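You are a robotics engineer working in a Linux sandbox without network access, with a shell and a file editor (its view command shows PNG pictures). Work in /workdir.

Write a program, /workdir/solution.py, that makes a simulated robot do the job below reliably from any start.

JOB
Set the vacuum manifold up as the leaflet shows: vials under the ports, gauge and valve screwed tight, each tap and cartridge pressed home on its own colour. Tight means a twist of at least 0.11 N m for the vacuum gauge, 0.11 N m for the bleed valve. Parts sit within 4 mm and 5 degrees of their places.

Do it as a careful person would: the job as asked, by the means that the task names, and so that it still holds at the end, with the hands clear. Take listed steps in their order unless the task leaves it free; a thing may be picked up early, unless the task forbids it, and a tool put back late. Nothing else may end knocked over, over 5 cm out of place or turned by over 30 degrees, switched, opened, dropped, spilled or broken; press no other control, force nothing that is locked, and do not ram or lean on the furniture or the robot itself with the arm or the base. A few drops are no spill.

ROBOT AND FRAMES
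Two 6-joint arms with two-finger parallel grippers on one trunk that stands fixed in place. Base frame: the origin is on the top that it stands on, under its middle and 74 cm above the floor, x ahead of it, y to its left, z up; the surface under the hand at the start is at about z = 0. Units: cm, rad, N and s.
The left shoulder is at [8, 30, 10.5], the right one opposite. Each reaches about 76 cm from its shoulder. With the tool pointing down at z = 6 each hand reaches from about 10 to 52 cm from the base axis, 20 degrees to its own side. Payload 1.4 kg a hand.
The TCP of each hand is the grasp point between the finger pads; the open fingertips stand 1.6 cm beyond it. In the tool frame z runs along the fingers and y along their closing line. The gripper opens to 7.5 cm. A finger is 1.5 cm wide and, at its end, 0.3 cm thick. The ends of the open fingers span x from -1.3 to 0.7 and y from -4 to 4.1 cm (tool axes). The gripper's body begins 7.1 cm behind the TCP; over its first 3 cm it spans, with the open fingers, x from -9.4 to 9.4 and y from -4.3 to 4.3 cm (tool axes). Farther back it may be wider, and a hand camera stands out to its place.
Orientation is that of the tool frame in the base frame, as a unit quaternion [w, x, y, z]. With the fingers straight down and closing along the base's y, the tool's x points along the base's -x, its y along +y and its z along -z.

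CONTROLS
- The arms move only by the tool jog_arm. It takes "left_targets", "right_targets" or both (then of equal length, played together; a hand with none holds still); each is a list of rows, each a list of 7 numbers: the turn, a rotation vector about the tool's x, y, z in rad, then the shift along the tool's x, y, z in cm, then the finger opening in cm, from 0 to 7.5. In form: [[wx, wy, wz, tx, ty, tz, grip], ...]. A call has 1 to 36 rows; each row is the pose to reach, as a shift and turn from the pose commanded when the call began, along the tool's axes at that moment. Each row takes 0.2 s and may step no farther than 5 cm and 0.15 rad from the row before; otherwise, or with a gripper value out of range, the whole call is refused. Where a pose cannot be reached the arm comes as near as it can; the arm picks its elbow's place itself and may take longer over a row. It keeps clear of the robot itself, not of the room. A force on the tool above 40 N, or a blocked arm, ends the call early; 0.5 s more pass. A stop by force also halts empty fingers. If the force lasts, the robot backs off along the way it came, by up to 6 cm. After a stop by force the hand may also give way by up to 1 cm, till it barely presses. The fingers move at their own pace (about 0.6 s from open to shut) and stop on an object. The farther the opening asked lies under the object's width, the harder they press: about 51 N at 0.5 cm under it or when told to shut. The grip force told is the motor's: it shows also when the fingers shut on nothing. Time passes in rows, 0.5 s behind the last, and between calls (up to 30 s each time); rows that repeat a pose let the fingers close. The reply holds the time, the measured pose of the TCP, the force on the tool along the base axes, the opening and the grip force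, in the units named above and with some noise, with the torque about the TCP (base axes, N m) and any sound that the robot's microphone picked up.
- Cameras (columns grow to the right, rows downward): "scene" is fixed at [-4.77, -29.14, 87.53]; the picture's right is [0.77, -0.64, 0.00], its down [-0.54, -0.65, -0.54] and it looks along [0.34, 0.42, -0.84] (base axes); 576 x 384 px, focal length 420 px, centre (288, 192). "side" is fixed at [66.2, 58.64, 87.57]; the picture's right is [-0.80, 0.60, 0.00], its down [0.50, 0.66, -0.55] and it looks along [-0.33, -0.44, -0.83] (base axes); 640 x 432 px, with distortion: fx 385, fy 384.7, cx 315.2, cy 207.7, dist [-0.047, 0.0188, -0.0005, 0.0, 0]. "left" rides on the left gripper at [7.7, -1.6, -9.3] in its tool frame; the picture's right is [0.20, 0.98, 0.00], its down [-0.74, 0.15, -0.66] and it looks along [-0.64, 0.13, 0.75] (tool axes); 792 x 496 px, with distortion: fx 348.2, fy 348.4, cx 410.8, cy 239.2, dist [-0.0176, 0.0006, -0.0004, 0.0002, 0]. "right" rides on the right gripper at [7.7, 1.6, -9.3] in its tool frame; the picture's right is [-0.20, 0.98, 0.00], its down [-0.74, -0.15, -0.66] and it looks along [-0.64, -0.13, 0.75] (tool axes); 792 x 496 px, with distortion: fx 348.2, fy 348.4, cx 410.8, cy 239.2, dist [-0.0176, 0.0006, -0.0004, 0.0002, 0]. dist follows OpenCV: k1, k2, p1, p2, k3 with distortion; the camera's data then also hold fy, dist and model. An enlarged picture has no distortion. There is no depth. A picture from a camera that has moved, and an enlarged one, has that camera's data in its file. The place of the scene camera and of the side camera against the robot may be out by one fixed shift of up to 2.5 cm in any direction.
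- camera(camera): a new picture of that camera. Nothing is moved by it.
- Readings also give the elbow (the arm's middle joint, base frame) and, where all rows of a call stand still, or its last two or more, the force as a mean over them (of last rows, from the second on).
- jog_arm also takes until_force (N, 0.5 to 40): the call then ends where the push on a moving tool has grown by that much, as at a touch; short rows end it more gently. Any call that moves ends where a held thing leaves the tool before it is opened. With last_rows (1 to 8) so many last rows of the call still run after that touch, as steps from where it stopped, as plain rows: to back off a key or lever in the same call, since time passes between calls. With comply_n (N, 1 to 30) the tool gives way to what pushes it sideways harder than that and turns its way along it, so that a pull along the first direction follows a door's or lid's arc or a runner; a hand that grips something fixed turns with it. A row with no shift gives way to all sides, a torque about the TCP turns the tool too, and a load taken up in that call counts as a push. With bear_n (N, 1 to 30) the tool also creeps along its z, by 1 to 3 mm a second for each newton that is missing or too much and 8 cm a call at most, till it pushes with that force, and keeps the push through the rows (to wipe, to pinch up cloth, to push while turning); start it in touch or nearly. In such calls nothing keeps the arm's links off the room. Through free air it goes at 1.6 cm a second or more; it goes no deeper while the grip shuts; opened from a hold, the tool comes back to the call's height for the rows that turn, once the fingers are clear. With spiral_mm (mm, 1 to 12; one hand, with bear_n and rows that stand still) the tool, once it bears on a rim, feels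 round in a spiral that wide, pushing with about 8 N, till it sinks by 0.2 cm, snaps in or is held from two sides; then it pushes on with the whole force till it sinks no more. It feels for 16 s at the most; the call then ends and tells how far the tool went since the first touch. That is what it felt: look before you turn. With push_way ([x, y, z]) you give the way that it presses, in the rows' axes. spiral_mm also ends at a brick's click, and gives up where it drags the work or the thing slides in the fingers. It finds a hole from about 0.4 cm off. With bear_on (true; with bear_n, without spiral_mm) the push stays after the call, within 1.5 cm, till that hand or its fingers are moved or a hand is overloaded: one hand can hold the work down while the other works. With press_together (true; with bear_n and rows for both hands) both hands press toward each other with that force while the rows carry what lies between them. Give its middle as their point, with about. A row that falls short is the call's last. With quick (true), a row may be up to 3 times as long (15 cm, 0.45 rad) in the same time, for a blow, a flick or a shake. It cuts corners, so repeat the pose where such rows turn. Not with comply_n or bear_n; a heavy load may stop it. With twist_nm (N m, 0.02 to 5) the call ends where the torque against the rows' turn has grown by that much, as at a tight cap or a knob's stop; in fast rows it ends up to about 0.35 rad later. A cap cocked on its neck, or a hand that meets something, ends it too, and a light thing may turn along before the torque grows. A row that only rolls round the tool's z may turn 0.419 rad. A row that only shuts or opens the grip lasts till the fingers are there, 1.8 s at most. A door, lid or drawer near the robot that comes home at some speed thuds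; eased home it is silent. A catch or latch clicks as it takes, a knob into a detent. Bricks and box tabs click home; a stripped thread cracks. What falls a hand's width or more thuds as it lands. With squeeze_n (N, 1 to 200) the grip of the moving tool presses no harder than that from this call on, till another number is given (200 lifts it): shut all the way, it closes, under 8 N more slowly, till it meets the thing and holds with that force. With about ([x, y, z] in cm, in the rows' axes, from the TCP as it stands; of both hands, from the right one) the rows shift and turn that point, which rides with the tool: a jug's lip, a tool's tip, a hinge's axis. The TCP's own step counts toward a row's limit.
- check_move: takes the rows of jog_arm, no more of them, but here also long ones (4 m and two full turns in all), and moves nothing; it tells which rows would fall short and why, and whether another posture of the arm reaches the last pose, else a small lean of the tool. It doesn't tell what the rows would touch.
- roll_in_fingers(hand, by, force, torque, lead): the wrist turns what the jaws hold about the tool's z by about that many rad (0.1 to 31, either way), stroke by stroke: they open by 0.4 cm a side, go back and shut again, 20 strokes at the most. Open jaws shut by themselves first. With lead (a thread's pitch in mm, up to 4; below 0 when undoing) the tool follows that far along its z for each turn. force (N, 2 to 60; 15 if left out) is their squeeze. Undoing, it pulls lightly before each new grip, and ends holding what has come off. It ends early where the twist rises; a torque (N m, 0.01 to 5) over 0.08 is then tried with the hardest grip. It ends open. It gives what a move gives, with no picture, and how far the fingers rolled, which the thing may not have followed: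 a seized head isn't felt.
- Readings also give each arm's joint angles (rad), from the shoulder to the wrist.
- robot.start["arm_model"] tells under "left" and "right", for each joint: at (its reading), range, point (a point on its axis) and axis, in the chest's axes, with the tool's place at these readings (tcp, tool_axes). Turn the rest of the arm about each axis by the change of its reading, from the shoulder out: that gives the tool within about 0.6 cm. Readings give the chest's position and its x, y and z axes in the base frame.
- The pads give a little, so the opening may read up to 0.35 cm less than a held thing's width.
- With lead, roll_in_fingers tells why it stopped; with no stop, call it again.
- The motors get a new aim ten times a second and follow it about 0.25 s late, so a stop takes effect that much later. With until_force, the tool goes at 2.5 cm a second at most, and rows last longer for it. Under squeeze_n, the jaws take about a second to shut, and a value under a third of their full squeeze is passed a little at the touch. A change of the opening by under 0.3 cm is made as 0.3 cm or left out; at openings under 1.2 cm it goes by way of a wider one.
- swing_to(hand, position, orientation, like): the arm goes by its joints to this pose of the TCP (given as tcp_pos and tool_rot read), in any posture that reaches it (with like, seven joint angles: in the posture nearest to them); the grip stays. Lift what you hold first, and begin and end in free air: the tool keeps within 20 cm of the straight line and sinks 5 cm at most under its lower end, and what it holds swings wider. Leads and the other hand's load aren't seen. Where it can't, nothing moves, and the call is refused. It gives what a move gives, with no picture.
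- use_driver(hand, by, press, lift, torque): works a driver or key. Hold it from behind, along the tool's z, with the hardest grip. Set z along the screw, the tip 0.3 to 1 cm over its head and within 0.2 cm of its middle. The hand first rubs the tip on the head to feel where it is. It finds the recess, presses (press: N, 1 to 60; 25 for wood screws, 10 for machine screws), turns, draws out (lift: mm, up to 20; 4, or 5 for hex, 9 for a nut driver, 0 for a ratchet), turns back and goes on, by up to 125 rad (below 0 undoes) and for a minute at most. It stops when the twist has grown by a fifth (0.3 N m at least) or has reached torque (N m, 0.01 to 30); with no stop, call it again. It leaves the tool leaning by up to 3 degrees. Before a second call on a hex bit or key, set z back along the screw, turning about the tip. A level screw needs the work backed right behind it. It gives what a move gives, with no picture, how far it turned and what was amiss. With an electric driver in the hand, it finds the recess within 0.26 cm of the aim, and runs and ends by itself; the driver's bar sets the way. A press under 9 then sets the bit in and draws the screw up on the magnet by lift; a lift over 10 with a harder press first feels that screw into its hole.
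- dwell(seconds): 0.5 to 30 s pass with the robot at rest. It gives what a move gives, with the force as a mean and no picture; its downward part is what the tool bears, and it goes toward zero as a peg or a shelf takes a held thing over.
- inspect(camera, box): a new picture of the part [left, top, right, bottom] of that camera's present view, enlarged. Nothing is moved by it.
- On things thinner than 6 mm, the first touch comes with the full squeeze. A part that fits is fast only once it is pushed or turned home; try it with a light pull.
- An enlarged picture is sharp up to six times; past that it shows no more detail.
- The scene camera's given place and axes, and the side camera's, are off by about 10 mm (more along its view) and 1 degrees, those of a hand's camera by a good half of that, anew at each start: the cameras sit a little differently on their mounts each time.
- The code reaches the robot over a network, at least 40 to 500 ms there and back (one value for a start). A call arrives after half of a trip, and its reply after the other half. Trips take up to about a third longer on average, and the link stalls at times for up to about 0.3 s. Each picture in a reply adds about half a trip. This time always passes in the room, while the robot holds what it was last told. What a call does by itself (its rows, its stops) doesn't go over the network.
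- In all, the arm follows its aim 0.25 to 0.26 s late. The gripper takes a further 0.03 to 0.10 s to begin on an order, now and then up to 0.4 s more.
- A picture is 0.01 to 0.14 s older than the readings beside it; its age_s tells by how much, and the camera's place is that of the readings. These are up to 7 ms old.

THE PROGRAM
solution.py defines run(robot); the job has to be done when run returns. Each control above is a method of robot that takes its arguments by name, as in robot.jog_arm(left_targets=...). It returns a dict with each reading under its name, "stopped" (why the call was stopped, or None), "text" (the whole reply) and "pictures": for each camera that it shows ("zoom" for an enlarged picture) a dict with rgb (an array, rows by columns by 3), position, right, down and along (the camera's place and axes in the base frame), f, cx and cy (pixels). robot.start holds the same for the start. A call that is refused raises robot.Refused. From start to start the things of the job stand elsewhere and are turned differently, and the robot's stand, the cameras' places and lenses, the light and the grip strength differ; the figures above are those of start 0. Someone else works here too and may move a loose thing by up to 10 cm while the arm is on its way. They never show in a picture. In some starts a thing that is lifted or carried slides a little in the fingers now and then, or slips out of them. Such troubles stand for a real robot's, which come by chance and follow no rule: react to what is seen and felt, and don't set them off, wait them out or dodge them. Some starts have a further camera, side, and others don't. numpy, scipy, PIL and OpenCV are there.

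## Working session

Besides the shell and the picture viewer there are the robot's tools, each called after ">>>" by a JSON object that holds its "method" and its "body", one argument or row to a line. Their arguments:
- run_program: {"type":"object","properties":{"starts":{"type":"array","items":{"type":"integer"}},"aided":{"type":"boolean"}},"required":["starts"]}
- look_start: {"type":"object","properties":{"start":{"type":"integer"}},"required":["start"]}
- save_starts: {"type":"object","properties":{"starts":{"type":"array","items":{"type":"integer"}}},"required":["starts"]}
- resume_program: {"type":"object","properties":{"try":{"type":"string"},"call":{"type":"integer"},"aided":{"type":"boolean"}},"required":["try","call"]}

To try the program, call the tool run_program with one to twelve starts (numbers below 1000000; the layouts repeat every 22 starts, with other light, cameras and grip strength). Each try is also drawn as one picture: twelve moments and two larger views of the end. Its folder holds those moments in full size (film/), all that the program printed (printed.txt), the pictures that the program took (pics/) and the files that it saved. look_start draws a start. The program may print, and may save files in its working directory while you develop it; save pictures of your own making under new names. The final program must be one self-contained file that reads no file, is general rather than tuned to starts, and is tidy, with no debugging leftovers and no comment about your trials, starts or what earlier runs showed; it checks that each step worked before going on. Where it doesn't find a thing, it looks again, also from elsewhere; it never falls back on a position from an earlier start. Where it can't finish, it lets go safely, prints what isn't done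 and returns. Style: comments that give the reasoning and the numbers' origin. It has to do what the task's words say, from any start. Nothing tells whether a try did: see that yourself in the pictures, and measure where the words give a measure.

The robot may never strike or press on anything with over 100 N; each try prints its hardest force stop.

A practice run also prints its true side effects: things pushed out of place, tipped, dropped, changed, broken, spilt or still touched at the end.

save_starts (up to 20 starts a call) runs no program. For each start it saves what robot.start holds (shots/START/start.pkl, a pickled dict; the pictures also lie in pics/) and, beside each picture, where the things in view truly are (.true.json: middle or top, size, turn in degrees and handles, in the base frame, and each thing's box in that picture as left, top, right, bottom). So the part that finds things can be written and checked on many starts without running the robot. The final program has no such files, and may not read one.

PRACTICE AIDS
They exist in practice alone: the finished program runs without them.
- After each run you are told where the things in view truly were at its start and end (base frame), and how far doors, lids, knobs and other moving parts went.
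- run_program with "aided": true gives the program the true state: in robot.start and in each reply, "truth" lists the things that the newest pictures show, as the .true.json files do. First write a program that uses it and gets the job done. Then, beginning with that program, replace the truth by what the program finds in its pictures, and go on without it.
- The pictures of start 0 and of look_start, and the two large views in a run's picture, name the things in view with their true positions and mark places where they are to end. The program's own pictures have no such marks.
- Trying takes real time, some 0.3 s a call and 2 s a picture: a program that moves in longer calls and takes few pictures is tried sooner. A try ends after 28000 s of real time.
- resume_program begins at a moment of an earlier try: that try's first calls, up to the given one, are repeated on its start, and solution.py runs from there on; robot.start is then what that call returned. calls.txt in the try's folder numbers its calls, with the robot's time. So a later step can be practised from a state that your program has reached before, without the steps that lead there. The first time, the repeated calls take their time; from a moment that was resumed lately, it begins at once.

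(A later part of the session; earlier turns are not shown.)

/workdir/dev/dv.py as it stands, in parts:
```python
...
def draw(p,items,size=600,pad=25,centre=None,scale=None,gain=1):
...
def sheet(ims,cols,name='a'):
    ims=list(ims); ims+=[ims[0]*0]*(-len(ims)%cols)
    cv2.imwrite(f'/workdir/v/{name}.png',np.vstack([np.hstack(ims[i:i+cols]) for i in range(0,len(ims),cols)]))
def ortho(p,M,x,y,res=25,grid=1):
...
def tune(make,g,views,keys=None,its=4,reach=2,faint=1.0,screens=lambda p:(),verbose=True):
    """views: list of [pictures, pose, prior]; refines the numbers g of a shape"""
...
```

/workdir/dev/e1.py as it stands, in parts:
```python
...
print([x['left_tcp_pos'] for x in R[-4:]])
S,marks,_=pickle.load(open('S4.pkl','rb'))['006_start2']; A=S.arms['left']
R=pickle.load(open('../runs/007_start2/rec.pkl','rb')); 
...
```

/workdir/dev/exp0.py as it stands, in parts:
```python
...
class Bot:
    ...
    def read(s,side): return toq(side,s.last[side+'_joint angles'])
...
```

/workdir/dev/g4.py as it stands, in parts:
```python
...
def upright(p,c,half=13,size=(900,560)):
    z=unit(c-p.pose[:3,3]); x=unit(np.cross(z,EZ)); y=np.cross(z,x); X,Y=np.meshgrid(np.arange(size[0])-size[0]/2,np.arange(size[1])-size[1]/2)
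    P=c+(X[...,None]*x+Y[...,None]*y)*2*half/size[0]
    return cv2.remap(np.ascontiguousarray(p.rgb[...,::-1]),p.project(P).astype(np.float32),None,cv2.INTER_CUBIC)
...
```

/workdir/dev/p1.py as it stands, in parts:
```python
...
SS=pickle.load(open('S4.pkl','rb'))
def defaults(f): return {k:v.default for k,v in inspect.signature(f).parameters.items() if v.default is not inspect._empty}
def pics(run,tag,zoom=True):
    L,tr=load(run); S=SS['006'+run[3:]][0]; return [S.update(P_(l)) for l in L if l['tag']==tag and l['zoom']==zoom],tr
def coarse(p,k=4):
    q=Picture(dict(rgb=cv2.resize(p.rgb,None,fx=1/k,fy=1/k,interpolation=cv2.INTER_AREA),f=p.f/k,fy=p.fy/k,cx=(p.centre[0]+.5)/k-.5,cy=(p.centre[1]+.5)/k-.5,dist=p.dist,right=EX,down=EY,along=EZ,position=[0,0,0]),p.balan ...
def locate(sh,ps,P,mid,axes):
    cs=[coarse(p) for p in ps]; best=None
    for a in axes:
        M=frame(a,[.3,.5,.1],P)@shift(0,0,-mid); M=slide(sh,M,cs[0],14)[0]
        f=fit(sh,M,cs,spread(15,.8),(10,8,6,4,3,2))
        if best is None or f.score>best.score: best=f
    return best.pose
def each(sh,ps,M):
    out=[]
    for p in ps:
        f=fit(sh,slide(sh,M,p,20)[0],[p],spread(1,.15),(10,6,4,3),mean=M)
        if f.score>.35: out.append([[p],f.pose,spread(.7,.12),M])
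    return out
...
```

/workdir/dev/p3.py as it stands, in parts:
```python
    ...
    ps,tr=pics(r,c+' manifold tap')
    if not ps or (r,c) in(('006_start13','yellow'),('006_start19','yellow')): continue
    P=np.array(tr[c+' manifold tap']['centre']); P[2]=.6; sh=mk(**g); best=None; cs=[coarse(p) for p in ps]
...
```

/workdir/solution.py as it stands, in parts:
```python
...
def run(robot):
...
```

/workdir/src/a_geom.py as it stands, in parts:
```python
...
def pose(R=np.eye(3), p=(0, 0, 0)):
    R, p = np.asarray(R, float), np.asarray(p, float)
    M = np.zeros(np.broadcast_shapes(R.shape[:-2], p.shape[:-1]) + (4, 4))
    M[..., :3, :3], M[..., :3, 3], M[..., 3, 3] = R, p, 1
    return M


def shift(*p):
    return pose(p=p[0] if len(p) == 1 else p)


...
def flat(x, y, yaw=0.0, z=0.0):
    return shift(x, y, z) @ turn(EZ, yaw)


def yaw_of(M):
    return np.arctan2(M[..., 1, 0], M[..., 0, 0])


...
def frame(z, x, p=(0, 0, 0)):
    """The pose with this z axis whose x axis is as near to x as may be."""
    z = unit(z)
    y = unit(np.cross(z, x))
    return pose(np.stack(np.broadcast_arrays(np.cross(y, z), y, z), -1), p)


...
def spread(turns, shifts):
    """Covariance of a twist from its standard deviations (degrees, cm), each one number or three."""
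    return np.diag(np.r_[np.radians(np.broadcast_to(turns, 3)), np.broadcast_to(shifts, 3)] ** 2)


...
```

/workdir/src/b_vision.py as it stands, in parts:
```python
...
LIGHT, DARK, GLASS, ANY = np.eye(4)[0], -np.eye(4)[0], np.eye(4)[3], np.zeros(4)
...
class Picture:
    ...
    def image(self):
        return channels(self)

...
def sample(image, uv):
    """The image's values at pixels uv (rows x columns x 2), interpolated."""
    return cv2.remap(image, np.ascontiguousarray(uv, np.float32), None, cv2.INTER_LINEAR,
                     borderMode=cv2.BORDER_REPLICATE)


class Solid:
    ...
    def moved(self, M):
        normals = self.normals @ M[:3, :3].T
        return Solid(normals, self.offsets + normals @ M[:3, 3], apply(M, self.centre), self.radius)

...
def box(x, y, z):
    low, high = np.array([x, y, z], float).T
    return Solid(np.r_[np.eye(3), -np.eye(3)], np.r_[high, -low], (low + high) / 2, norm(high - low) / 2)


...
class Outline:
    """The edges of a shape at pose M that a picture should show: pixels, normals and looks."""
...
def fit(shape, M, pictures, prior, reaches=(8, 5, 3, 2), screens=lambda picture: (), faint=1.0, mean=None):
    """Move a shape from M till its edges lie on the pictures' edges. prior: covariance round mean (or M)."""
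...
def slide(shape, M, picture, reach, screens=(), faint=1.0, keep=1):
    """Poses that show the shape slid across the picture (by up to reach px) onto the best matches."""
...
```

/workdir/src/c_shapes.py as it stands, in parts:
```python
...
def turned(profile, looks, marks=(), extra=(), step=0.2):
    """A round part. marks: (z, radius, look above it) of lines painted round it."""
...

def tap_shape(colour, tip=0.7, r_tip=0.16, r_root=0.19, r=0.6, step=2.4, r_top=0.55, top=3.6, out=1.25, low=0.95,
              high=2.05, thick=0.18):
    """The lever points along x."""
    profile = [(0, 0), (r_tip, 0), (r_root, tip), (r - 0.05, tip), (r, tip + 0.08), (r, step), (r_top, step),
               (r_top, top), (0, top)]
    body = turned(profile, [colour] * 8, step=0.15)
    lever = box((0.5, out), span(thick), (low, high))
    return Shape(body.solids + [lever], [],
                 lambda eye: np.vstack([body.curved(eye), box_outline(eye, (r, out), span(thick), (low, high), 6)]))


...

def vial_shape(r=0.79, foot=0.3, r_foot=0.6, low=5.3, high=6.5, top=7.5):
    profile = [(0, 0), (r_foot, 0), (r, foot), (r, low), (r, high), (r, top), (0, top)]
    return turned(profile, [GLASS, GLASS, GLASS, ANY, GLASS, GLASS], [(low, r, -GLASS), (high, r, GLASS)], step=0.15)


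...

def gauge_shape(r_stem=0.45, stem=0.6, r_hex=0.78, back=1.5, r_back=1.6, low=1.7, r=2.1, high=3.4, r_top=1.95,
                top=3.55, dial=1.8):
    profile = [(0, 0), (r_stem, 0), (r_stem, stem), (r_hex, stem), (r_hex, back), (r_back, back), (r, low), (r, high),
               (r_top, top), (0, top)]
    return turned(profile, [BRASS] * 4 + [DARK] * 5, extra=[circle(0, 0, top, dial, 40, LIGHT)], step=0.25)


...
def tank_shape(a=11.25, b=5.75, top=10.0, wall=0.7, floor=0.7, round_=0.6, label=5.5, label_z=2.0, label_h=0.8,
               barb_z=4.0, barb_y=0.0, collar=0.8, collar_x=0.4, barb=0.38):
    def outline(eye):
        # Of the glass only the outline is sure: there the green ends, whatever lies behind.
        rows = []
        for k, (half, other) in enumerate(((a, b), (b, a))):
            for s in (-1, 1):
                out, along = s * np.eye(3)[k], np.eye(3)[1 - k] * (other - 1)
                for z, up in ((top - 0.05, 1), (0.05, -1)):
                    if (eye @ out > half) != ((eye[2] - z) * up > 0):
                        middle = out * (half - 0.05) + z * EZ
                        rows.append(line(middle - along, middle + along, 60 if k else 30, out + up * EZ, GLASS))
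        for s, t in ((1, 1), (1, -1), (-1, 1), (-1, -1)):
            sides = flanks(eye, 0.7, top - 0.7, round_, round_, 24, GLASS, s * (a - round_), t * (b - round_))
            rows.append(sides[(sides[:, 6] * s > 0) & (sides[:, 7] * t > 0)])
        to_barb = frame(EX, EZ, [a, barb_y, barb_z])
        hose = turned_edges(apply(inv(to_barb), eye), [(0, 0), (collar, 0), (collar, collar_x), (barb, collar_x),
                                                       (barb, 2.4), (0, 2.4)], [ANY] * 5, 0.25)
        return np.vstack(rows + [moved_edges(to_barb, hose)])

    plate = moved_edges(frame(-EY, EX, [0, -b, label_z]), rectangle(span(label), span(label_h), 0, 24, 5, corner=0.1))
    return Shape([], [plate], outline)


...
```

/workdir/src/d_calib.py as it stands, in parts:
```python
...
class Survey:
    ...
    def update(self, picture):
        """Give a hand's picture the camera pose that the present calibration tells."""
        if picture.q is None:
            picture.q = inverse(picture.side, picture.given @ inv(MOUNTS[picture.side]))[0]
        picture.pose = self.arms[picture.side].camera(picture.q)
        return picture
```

View /workdir/v/a.png

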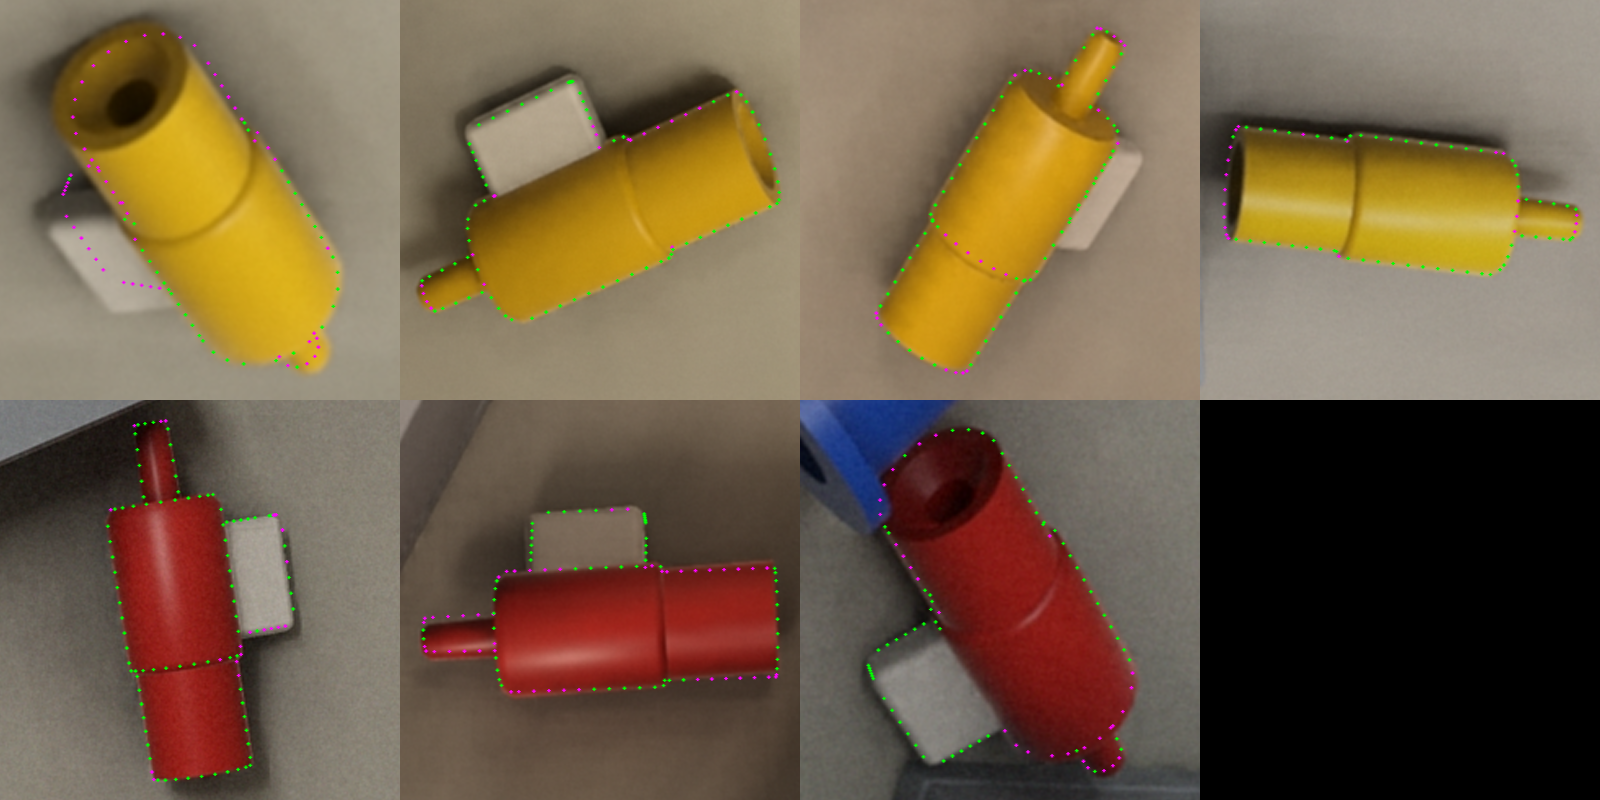

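```bash
cd /workdir/dev; python3 - <<'E'
s=open('../src/c_shapes.py').read()
s=s.replace('''tip=0.7, r_tip=0.16, r_root=0.19, r=0.6, step=2.4, r_top=0.55, top=3.6, out=1.25, low=0.95,
              high=2.05, thick=0.18''','''tip=0.78, r_tip=0.17, r_root=0.19, r=0.6, step=2.42, r_top=0.54, top=3.58, out=1.28, low=1.07,
              high=2.2, thick=0.18''')
open('../src/c_shapes.py','w').write(s)
E
cat > p4.py <<'E'
from p1 import *
ims=[]
g=defaults(vial_shape); V=[]
for run in('007_start0','007_start7','007_start10'):
    ps,tr=pics(run,'vial'); P=[t['centre'] for k,t in tr.items() if 'vial' in k][0]; sh=vial_shape(**g); cs=[coarse(p) for p in ps]
    M=flat(P[0],P[1]); best=None
    for c in cs:
        M1=slide(sh,M,c,10)[0]; f=fit(sh,flat(*M1[:2,3]),cs,spread(1,[.8,.8,.15]),(10,8,6,4,3,2))
        if best is None or f.score>best.score: best=f
    print(run,best.score,best.pose[:3,3],P); V+=each(sh,ps,best.pose)
g=tune(vial_shape,g,V,None,3,8,verbose=False); g=tune(vial_shape,g,V,None,3,4); ims+=[draw(v[0][0],[(vial_shape(**g),v[1])],400) for v in V[::len(V)//4+1]][:4]
g=defaults(gauge_shape); g.update(top=3.35,high=3.2,r_top=1.9,r=2.09,dial=1.83); V=[]
for run,P in[('007_start7',(60.6,-23.5,2.5)),('007_start10',(47,39,2.5))]:
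    ps,tr=pics(run,'gauge'); sh=gauge_shape(**g); M=locate(sh,ps,P,2.5,[EZ]); print(M[:3,3]); M=flat(*M[:2,3]); V+=[[v[0],v[1],spread(.5,[.12,.12,.05]),M] for v in each(sh,ps,M)]
g=tune(gauge_shape,g,V,None,4,10,verbose=False); g=tune(gauge_shape,g,V,None,3,4); ims+=[draw(v[0][0],[(gauge_shape(**g),v[1])],400) for v in V][:8]
sheet(ims,4)
E
python3 p4.py
```

```text
007_start0 0.16826923076923078 [ 36.287 -21.891   0.03 ] [35.9, -21.9, 3.8]
007_start7 0.1038961038961039 [ 35.239 -18.22    0.004] [35.4, -18.6, 3.8]Traceback (most recent call last):
  File "/workdir/dev/p4.py", line 10, in <module>
    print(run,best.score,best.pose[:3,3],P); V+=each(sh,ps,best.pose)
              ^^^^^^^^^^
AttributeError: 'NoneType' object has no attribute 'score'
```

View /workdir/v/a.png

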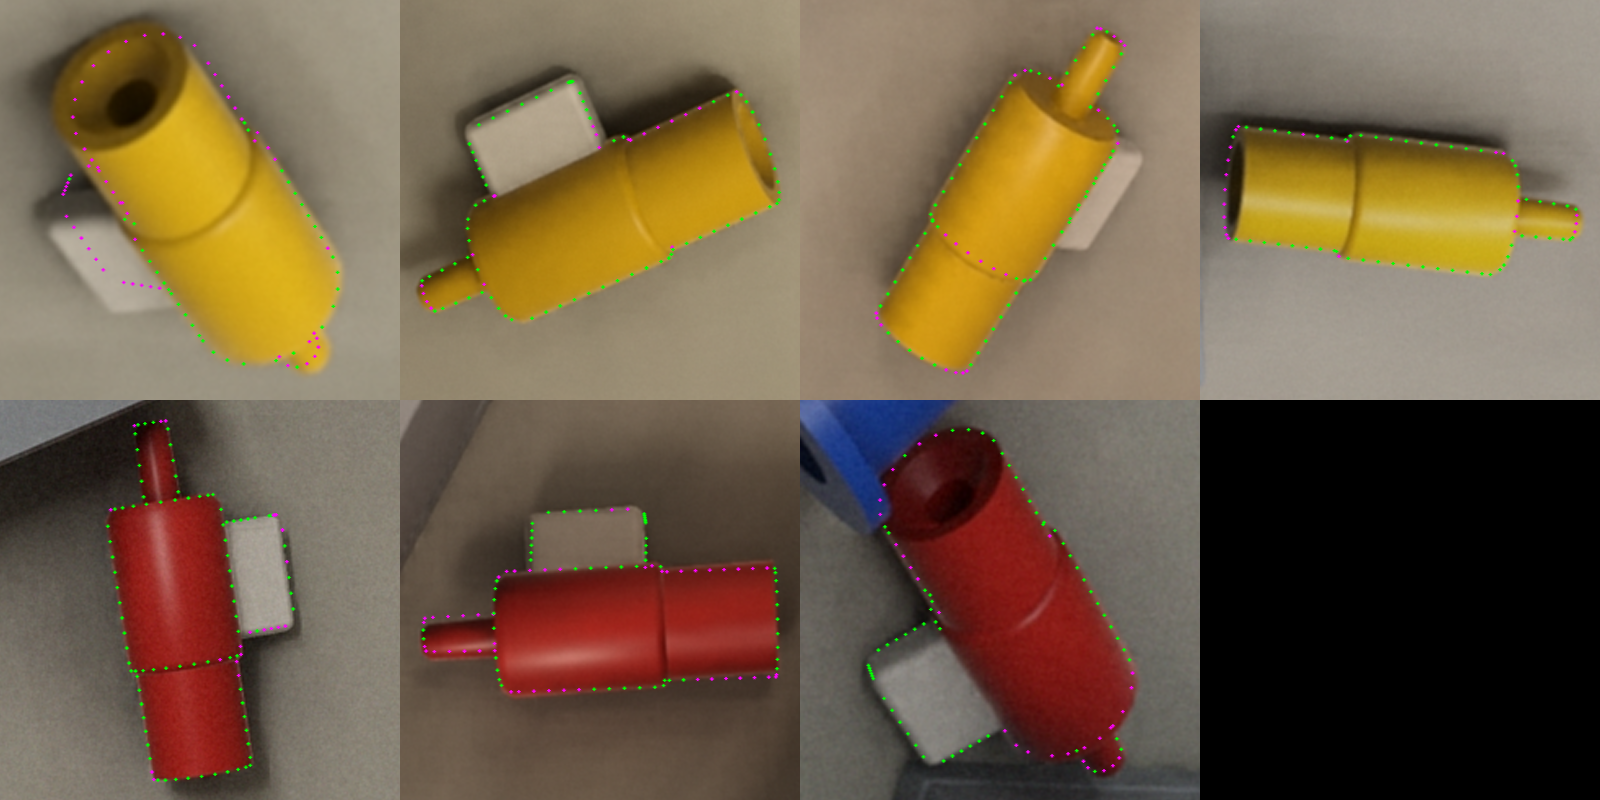

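```bash
cd /workdir/dev; rm -f ../v/*.png; cat > p5.py <<'E'
from p1 import *
from g4 import upright
ims=[];ims2=[]
for run,tag in(('007_start0','vial'),('007_start7','vial'),('006_start2','vial39'),('006_start13','vial57')):
    ps,tr=pics(run,tag); P=[t['centre'] for k,t in tr.items() if 'vial' in k and (tag=='vial' or abs(t['centre'][0]-int(tag[4:]))<1)][0]
    for p in ps[:2]:
        ims.append(upright(p,np.array(P),2.2,(200,440)))
        rgb=p.rgb; p.rgb=np.repeat(np.clip(p.image[...,3:]*3+100,0,255).astype(np.uint8),3,2); ims2.append(upright(p,np.array(P),2.2,(200,440)))
sheet(ims+ims2,len(ims))
E
python3 p5.py
```

```text
(no output)
```

View /workdir/v/a.png

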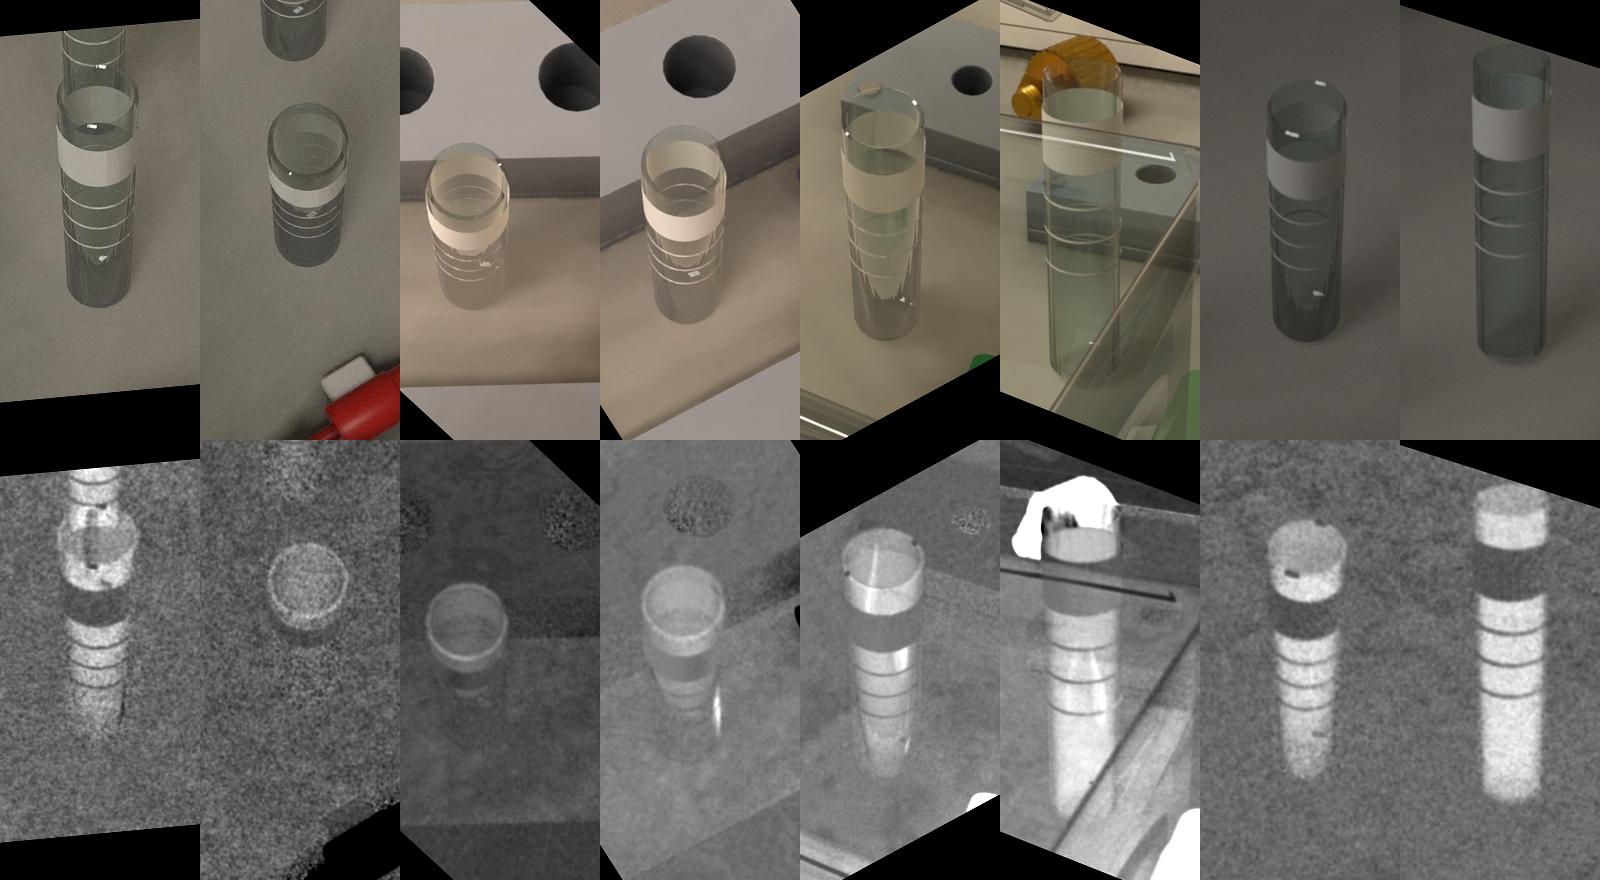

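```bash
cd /workdir/dev; rm -f ../v/*.png; python3 - <<'E'
s=open('../src/c_shapes.py').read()
s=s.replace('''return turned(profile, [GLASS, GLASS, GLASS, ANY, GLASS, GLASS], [(low, r, -GLASS), (high, r, GLASS)], step=0.15)''','''dim = DARK + 0.2 * GLASS
    return turned(profile, [dim, dim, dim, ANY, dim, dim], [(low, r, -dim), (high, r, dim)], step=0.15)''')
open('../src/c_shapes.py','w').write(s)
s=open('p4.py').read()
s=s.replace('''for run in('007_start0','007_start7','007_start10'):
    ps,tr=pics(run,'vial'); P=[t['centre'] for k,t in tr.items() if 'vial' in k][0];''','''for run,tag in(('007_start0','vial'),('007_start7','vial'),('006_start2','vial39'),('006_start13','vial57')):
    ps,tr=pics(run,tag); P=[t['centre'] for k,t in tr.items() if 'vial' in k and (tag=='vial' or abs(t['centre'][0]-int(tag[4:]))<1)][0];''')
open('p4.py','w').write(s)
E
python3 p4.py
```

```text
007_start0 0.5833333333333334 [ 36.265 -22.223   0.037] [35.9, -21.9, 3.8]
007_start7 0.32954545454545453 [ 35.107 -18.146   0.077] [35.4, -18.6, 3.8]
006_start2 0.4829787234042553 [38.809 -6.275  0.013] [39.2, -6.5, 3.8]
006_start13 0.5410526315789473 [ 57.566 -21.826  -0.141] [57.4, -21.7, 3.8]
score [0.558 0.742 0.869] {'r': (0.799, 0.0), 'foot': (0.266, 3.162), 'r_foot': (0.593, 0.013), 'low': (5.453, 0.015), 'high': (6.684, 0.017), 'top': (7.553, 0.016)}
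[ 59.442 -23.067   0.23 ]
[46.357 38.789 -0.175]
score [0.855 0.944 0.979] {'r_stem': (0.426, 0.006), 'stem': (0.603, 0.009), 'r_hex': (0.828, 0.01), 'back': (1.5, 3.162), 'r_back': (1.6, 3.162), 'low': (1.667, 0.004), 'r': (2.084, 0.002), 'high': (3.148, 0.006), 'r_top': (1.958, 0.004), 'top': (3.306, 0.004), 'dial': (1.87, 0.002)}
```

View /workdir/v/a.png

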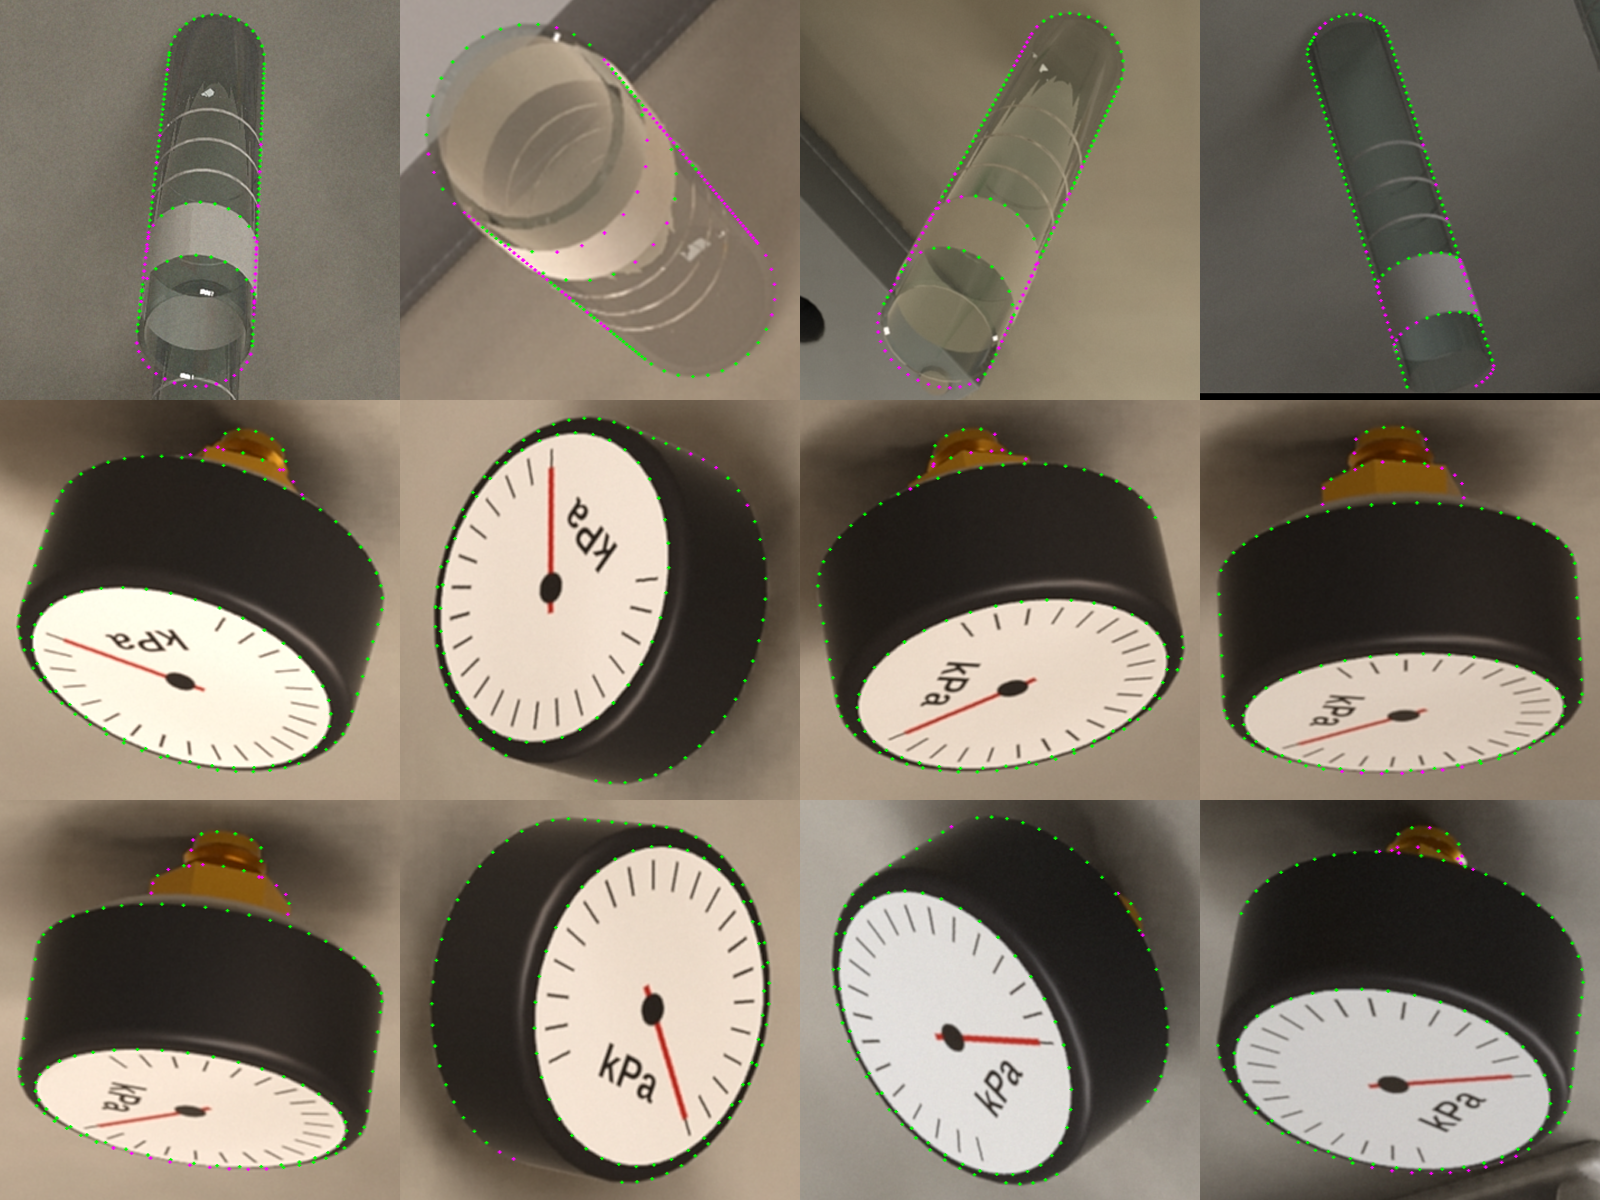

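```bash
cd /workdir/dev; rm -f ../v/*.png; python3 - <<'E'
s=open('../src/c_shapes.py').read()
s=s.replace('r=0.79, foot=0.3, r_foot=0.6, low=5.3, high=6.5, top=7.5','r=0.8, foot=0.27, r_foot=0.6, low=5.4, high=6.63, top=7.5')
s=s.replace('''r_stem=0.45, stem=0.6, r_hex=0.78, back=1.5, r_back=1.6, low=1.7, r=2.1, high=3.4, r_top=1.95,
                top=3.55, dial=1.8''','''r_stem=0.425, stem=0.6, r_hex=0.8, back=1.5, r_back=1.6, low=1.67, r=2.085, high=3.15, r_top=1.96,
                top=3.3, dial=1.87''')
open('../src/c_shapes.py','w').write(s)
E
cat > p6.py <<'E'
from p1 import *
from g4 import upright
ims=[]
for run in('007_start0','007_start7','007_start10'):
    ps,tr=pics(run,'tank'); t=tr['manifold tank']; print(run,len(ps),t['centre'],t['yaw'])
    for p in ps[:4]: ims.append(cv2.convertScaleAbs(upright(p,np.array(t['centre']),15,(520,380)),alpha=1.2))
sheet(ims[:9],3)
E
python3 p6.py
```

```text
007_start0 4 [22.6, 18.2, 5.0] -78.0
007_start7 6 [27.3, 13.8, 5.0] 157.0
007_start10 6 [26.1, 15.4, 5.0] 3.0
```

View /workdir/v/a.png

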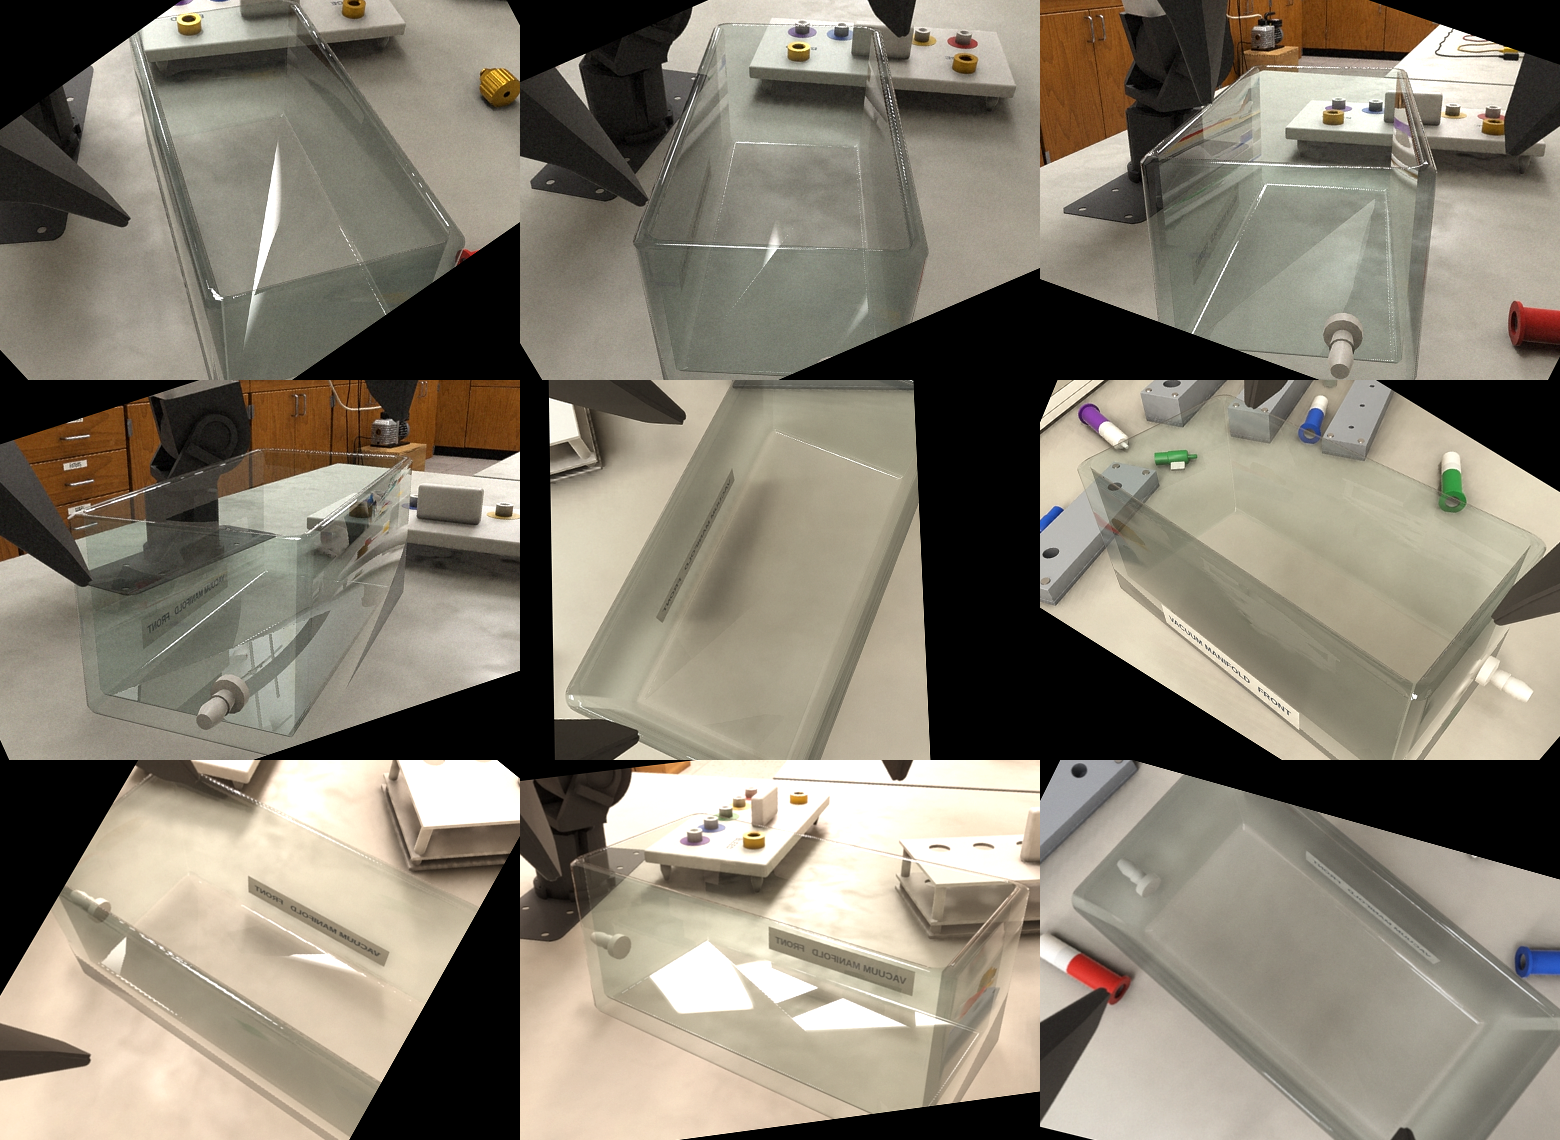

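```bash
cd /workdir/dev; rm -f ../v/*.png; cat > p7.py <<'E'
from p1 import *
ims=[]; g=defaults(tank_shape); V=[]
for run in('007_start0','007_start7','007_start10'):
    ps,tr=pics(run,'tank',False); t=tr['manifold tank']; M=flat(*t['centre'][:2],np.radians(t['yaw']))@shift(-1.3,0,0)
    for p in ps: p.fing=[s.moved(p.pose@inv(SS['006'+run[3:]][0].arms[p.side].mount)) for s in [box((-9,.8),(y*3.7,y*5.5) if y>0 else (y*5.5,y*3.7),(-9,1.3)) for y in(-1,1)]]
    f=fit(tank_shape(**g),M,ps,spread([.3,.3,3],[1,1,.1]),(10,8,6,4,3,2),lambda p:p.fing,.7); print(f.score,f.pose[:3,3],M[:3,3],np.degrees(yaw_of(f.pose)),t['yaw'])
    V.append([ps,f.pose,spread([.1,.1,3],[1,1,.03]),flat(*f.pose[:2,3],yaw_of(f.pose))])
    for p in ps[1:4]:
        ims.append(draw(p,[(tank_shape(**g),f.pose)],520))
    if run=='007_start0':
        o=[ortho(p,f.pose@frame(EX,EY,[11.25,0,0]),(-6,6),(-1,11),30) for p in ps[2:4]]
    if run=='007_start7': o.append(ortho(ps[1],f.pose@frame(-EY,EX,[0,-5.75,0]),(-12,12),(-1,11),30))
g=tune(tank_shape,g,V,['a','b','top','round_'],3,3,.7,lambda p:p.fing)
sheet(ims,3); cv2.imwrite('../v/b.png',np.hstack(o))
E
python3 p7.py
```

```text
0.25019607843137254 [22.867 19.466 -0.048] [22.33  19.472  0.   ] -79.20612667361348 -78.0
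0.2111663902708679 [28.411 13.498 -0.139] [28.497 13.292  0.   ] 158.45981790079668 157.0
0.1901877649909146 [24.879 15.77  -0.05 ] [24.802 15.332  0.   ] 3.7869119151645956 3.0
score [0.231 0.267 0.328] {'a': (11.244, 0.011), 'b': (5.722, 0.006), 'top': (9.964, 0.012), 'round_': (0.752, 0.036)}
```

View /workdir/v/a.png

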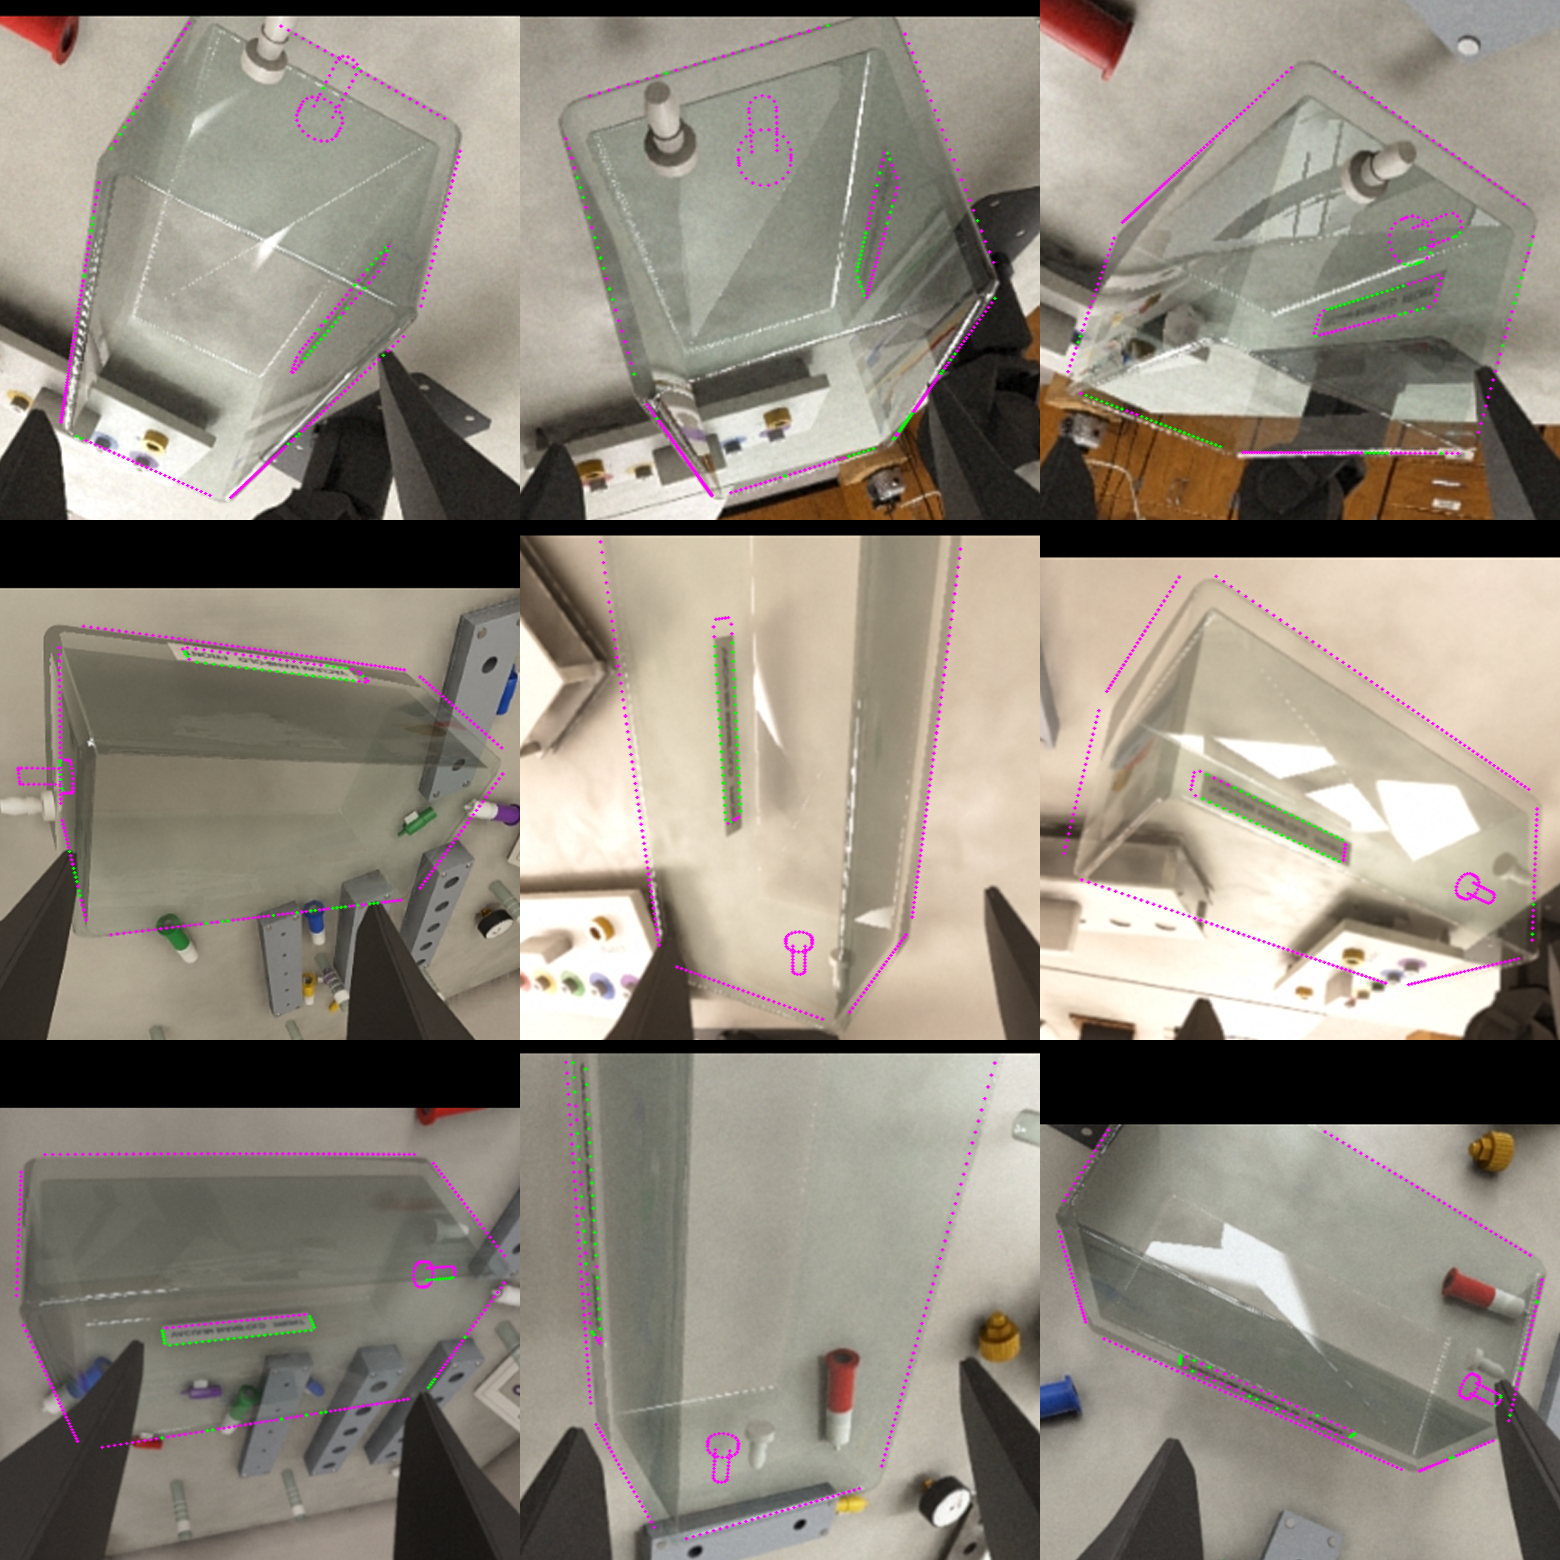

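View /workdir/v/b.png

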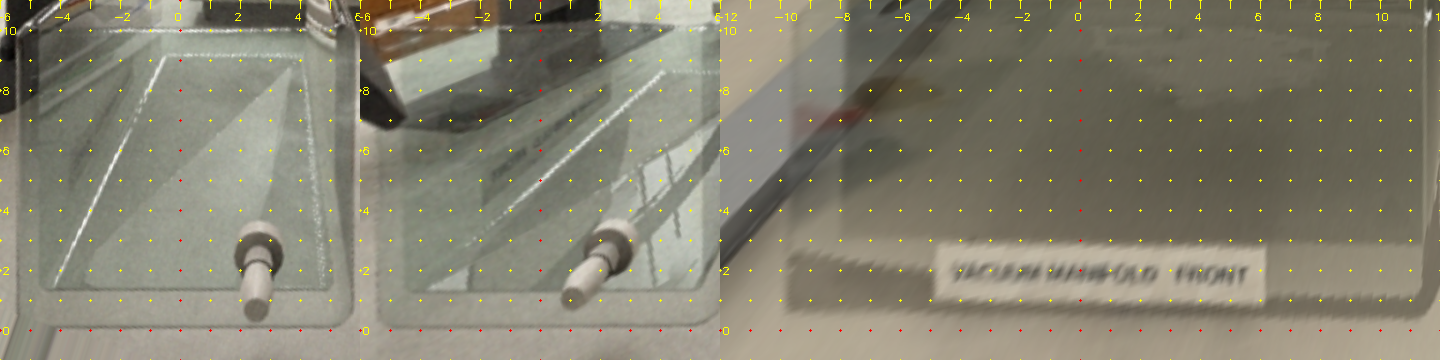

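```bash
cd /workdir/dev; rm -f ../v/*.png; python3 - <<'E'
s=open('../src/c_shapes.py').read()
s=s.replace('barb_z=4.0, barb_y=0.0,','barb_z=2.9, barb_y=2.55,').replace('out + up * EZ, GLASS))','out + up * EZ, look))').replace('24, GLASS, s *','24, look, s *').replace('''        rows = []
        for k, (half, other)''','''        rows, look = [], DARK + 0.3 * GLASS
        for k, (half, other)''')
open('../src/c_shapes.py','w').write(s)
E
cat > p8.py <<'E'
from p1 import *
ims=[]; g=defaults(tank_shape); V=[]; sh=tank_shape(**g)
for run in('007_start0','007_start7','007_start10'):
    ps,tr=pics(run,'tank',False); t=tr['manifold tank']; M=flat(*t['centre'][:2],np.radians(t['yaw']))@shift(-1.3,0,0)
    for p in ps: p.fing=[s.moved(p.pose@inv(SS['006'+run[3:]][0].arms[p.side].mount)) for s in [box((-9,.8),(y*3.7,y*5.5) if y>0 else (y*5.5,y*3.7),(-9,1.3)) for y in(-1,1)]]
    f=fit(sh,M,ps,spread([.3,.3,3],[1,1,.1]),(14,12,10,8,6,4,3,2),lambda p:p.fing,.35); print(f.score,f.pose[:3,3],M[:3,3],np.degrees(yaw_of(f.pose)),t['yaw'])
    for p in ps:
        o=Outline(p,sh,f.pose,p.fing); k=o.look.any(1); v=sample(p.image,o.uv[k][:,None]+np.arange(-14,14.1,.25)[:,None]*o.normal[k][:,None]); v=cv2.blur(v,(1,3))
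        a=np.clip(128+np.log(v[...,0]/v[:,-8:,0].mean(1)[:,None])*450,0,255); b=np.clip(128+(v[...,3]-v[:,-8:,3].mean(1)[:,None])*3,0,255)
        im=np.repeat(np.vstack([cv2.resize(x,(113,420),interpolation=cv2.INTER_NEAREST) for x in(a,b)])[...,None],3,2).astype(np.uint8); im[::6,56]=(0,0,255); im[:,-2:]=(0,255,255); ims.append(im)
sheet(ims,len(ims))
E
python3 p8.py
```

```text
0.564 [22.807 19.39  -0.016] [22.33  19.472  0.   ] -78.3228412993039 -78.0
0.5543898398674766 [27.672 13.774 -0.066] [28.497 13.292  0.   ] 158.53710875594487 157.0
0.39201451905626133 [24.934 15.833  0.068] [24.802 15.332  0.   ] 3.62701932251121 3.0
```

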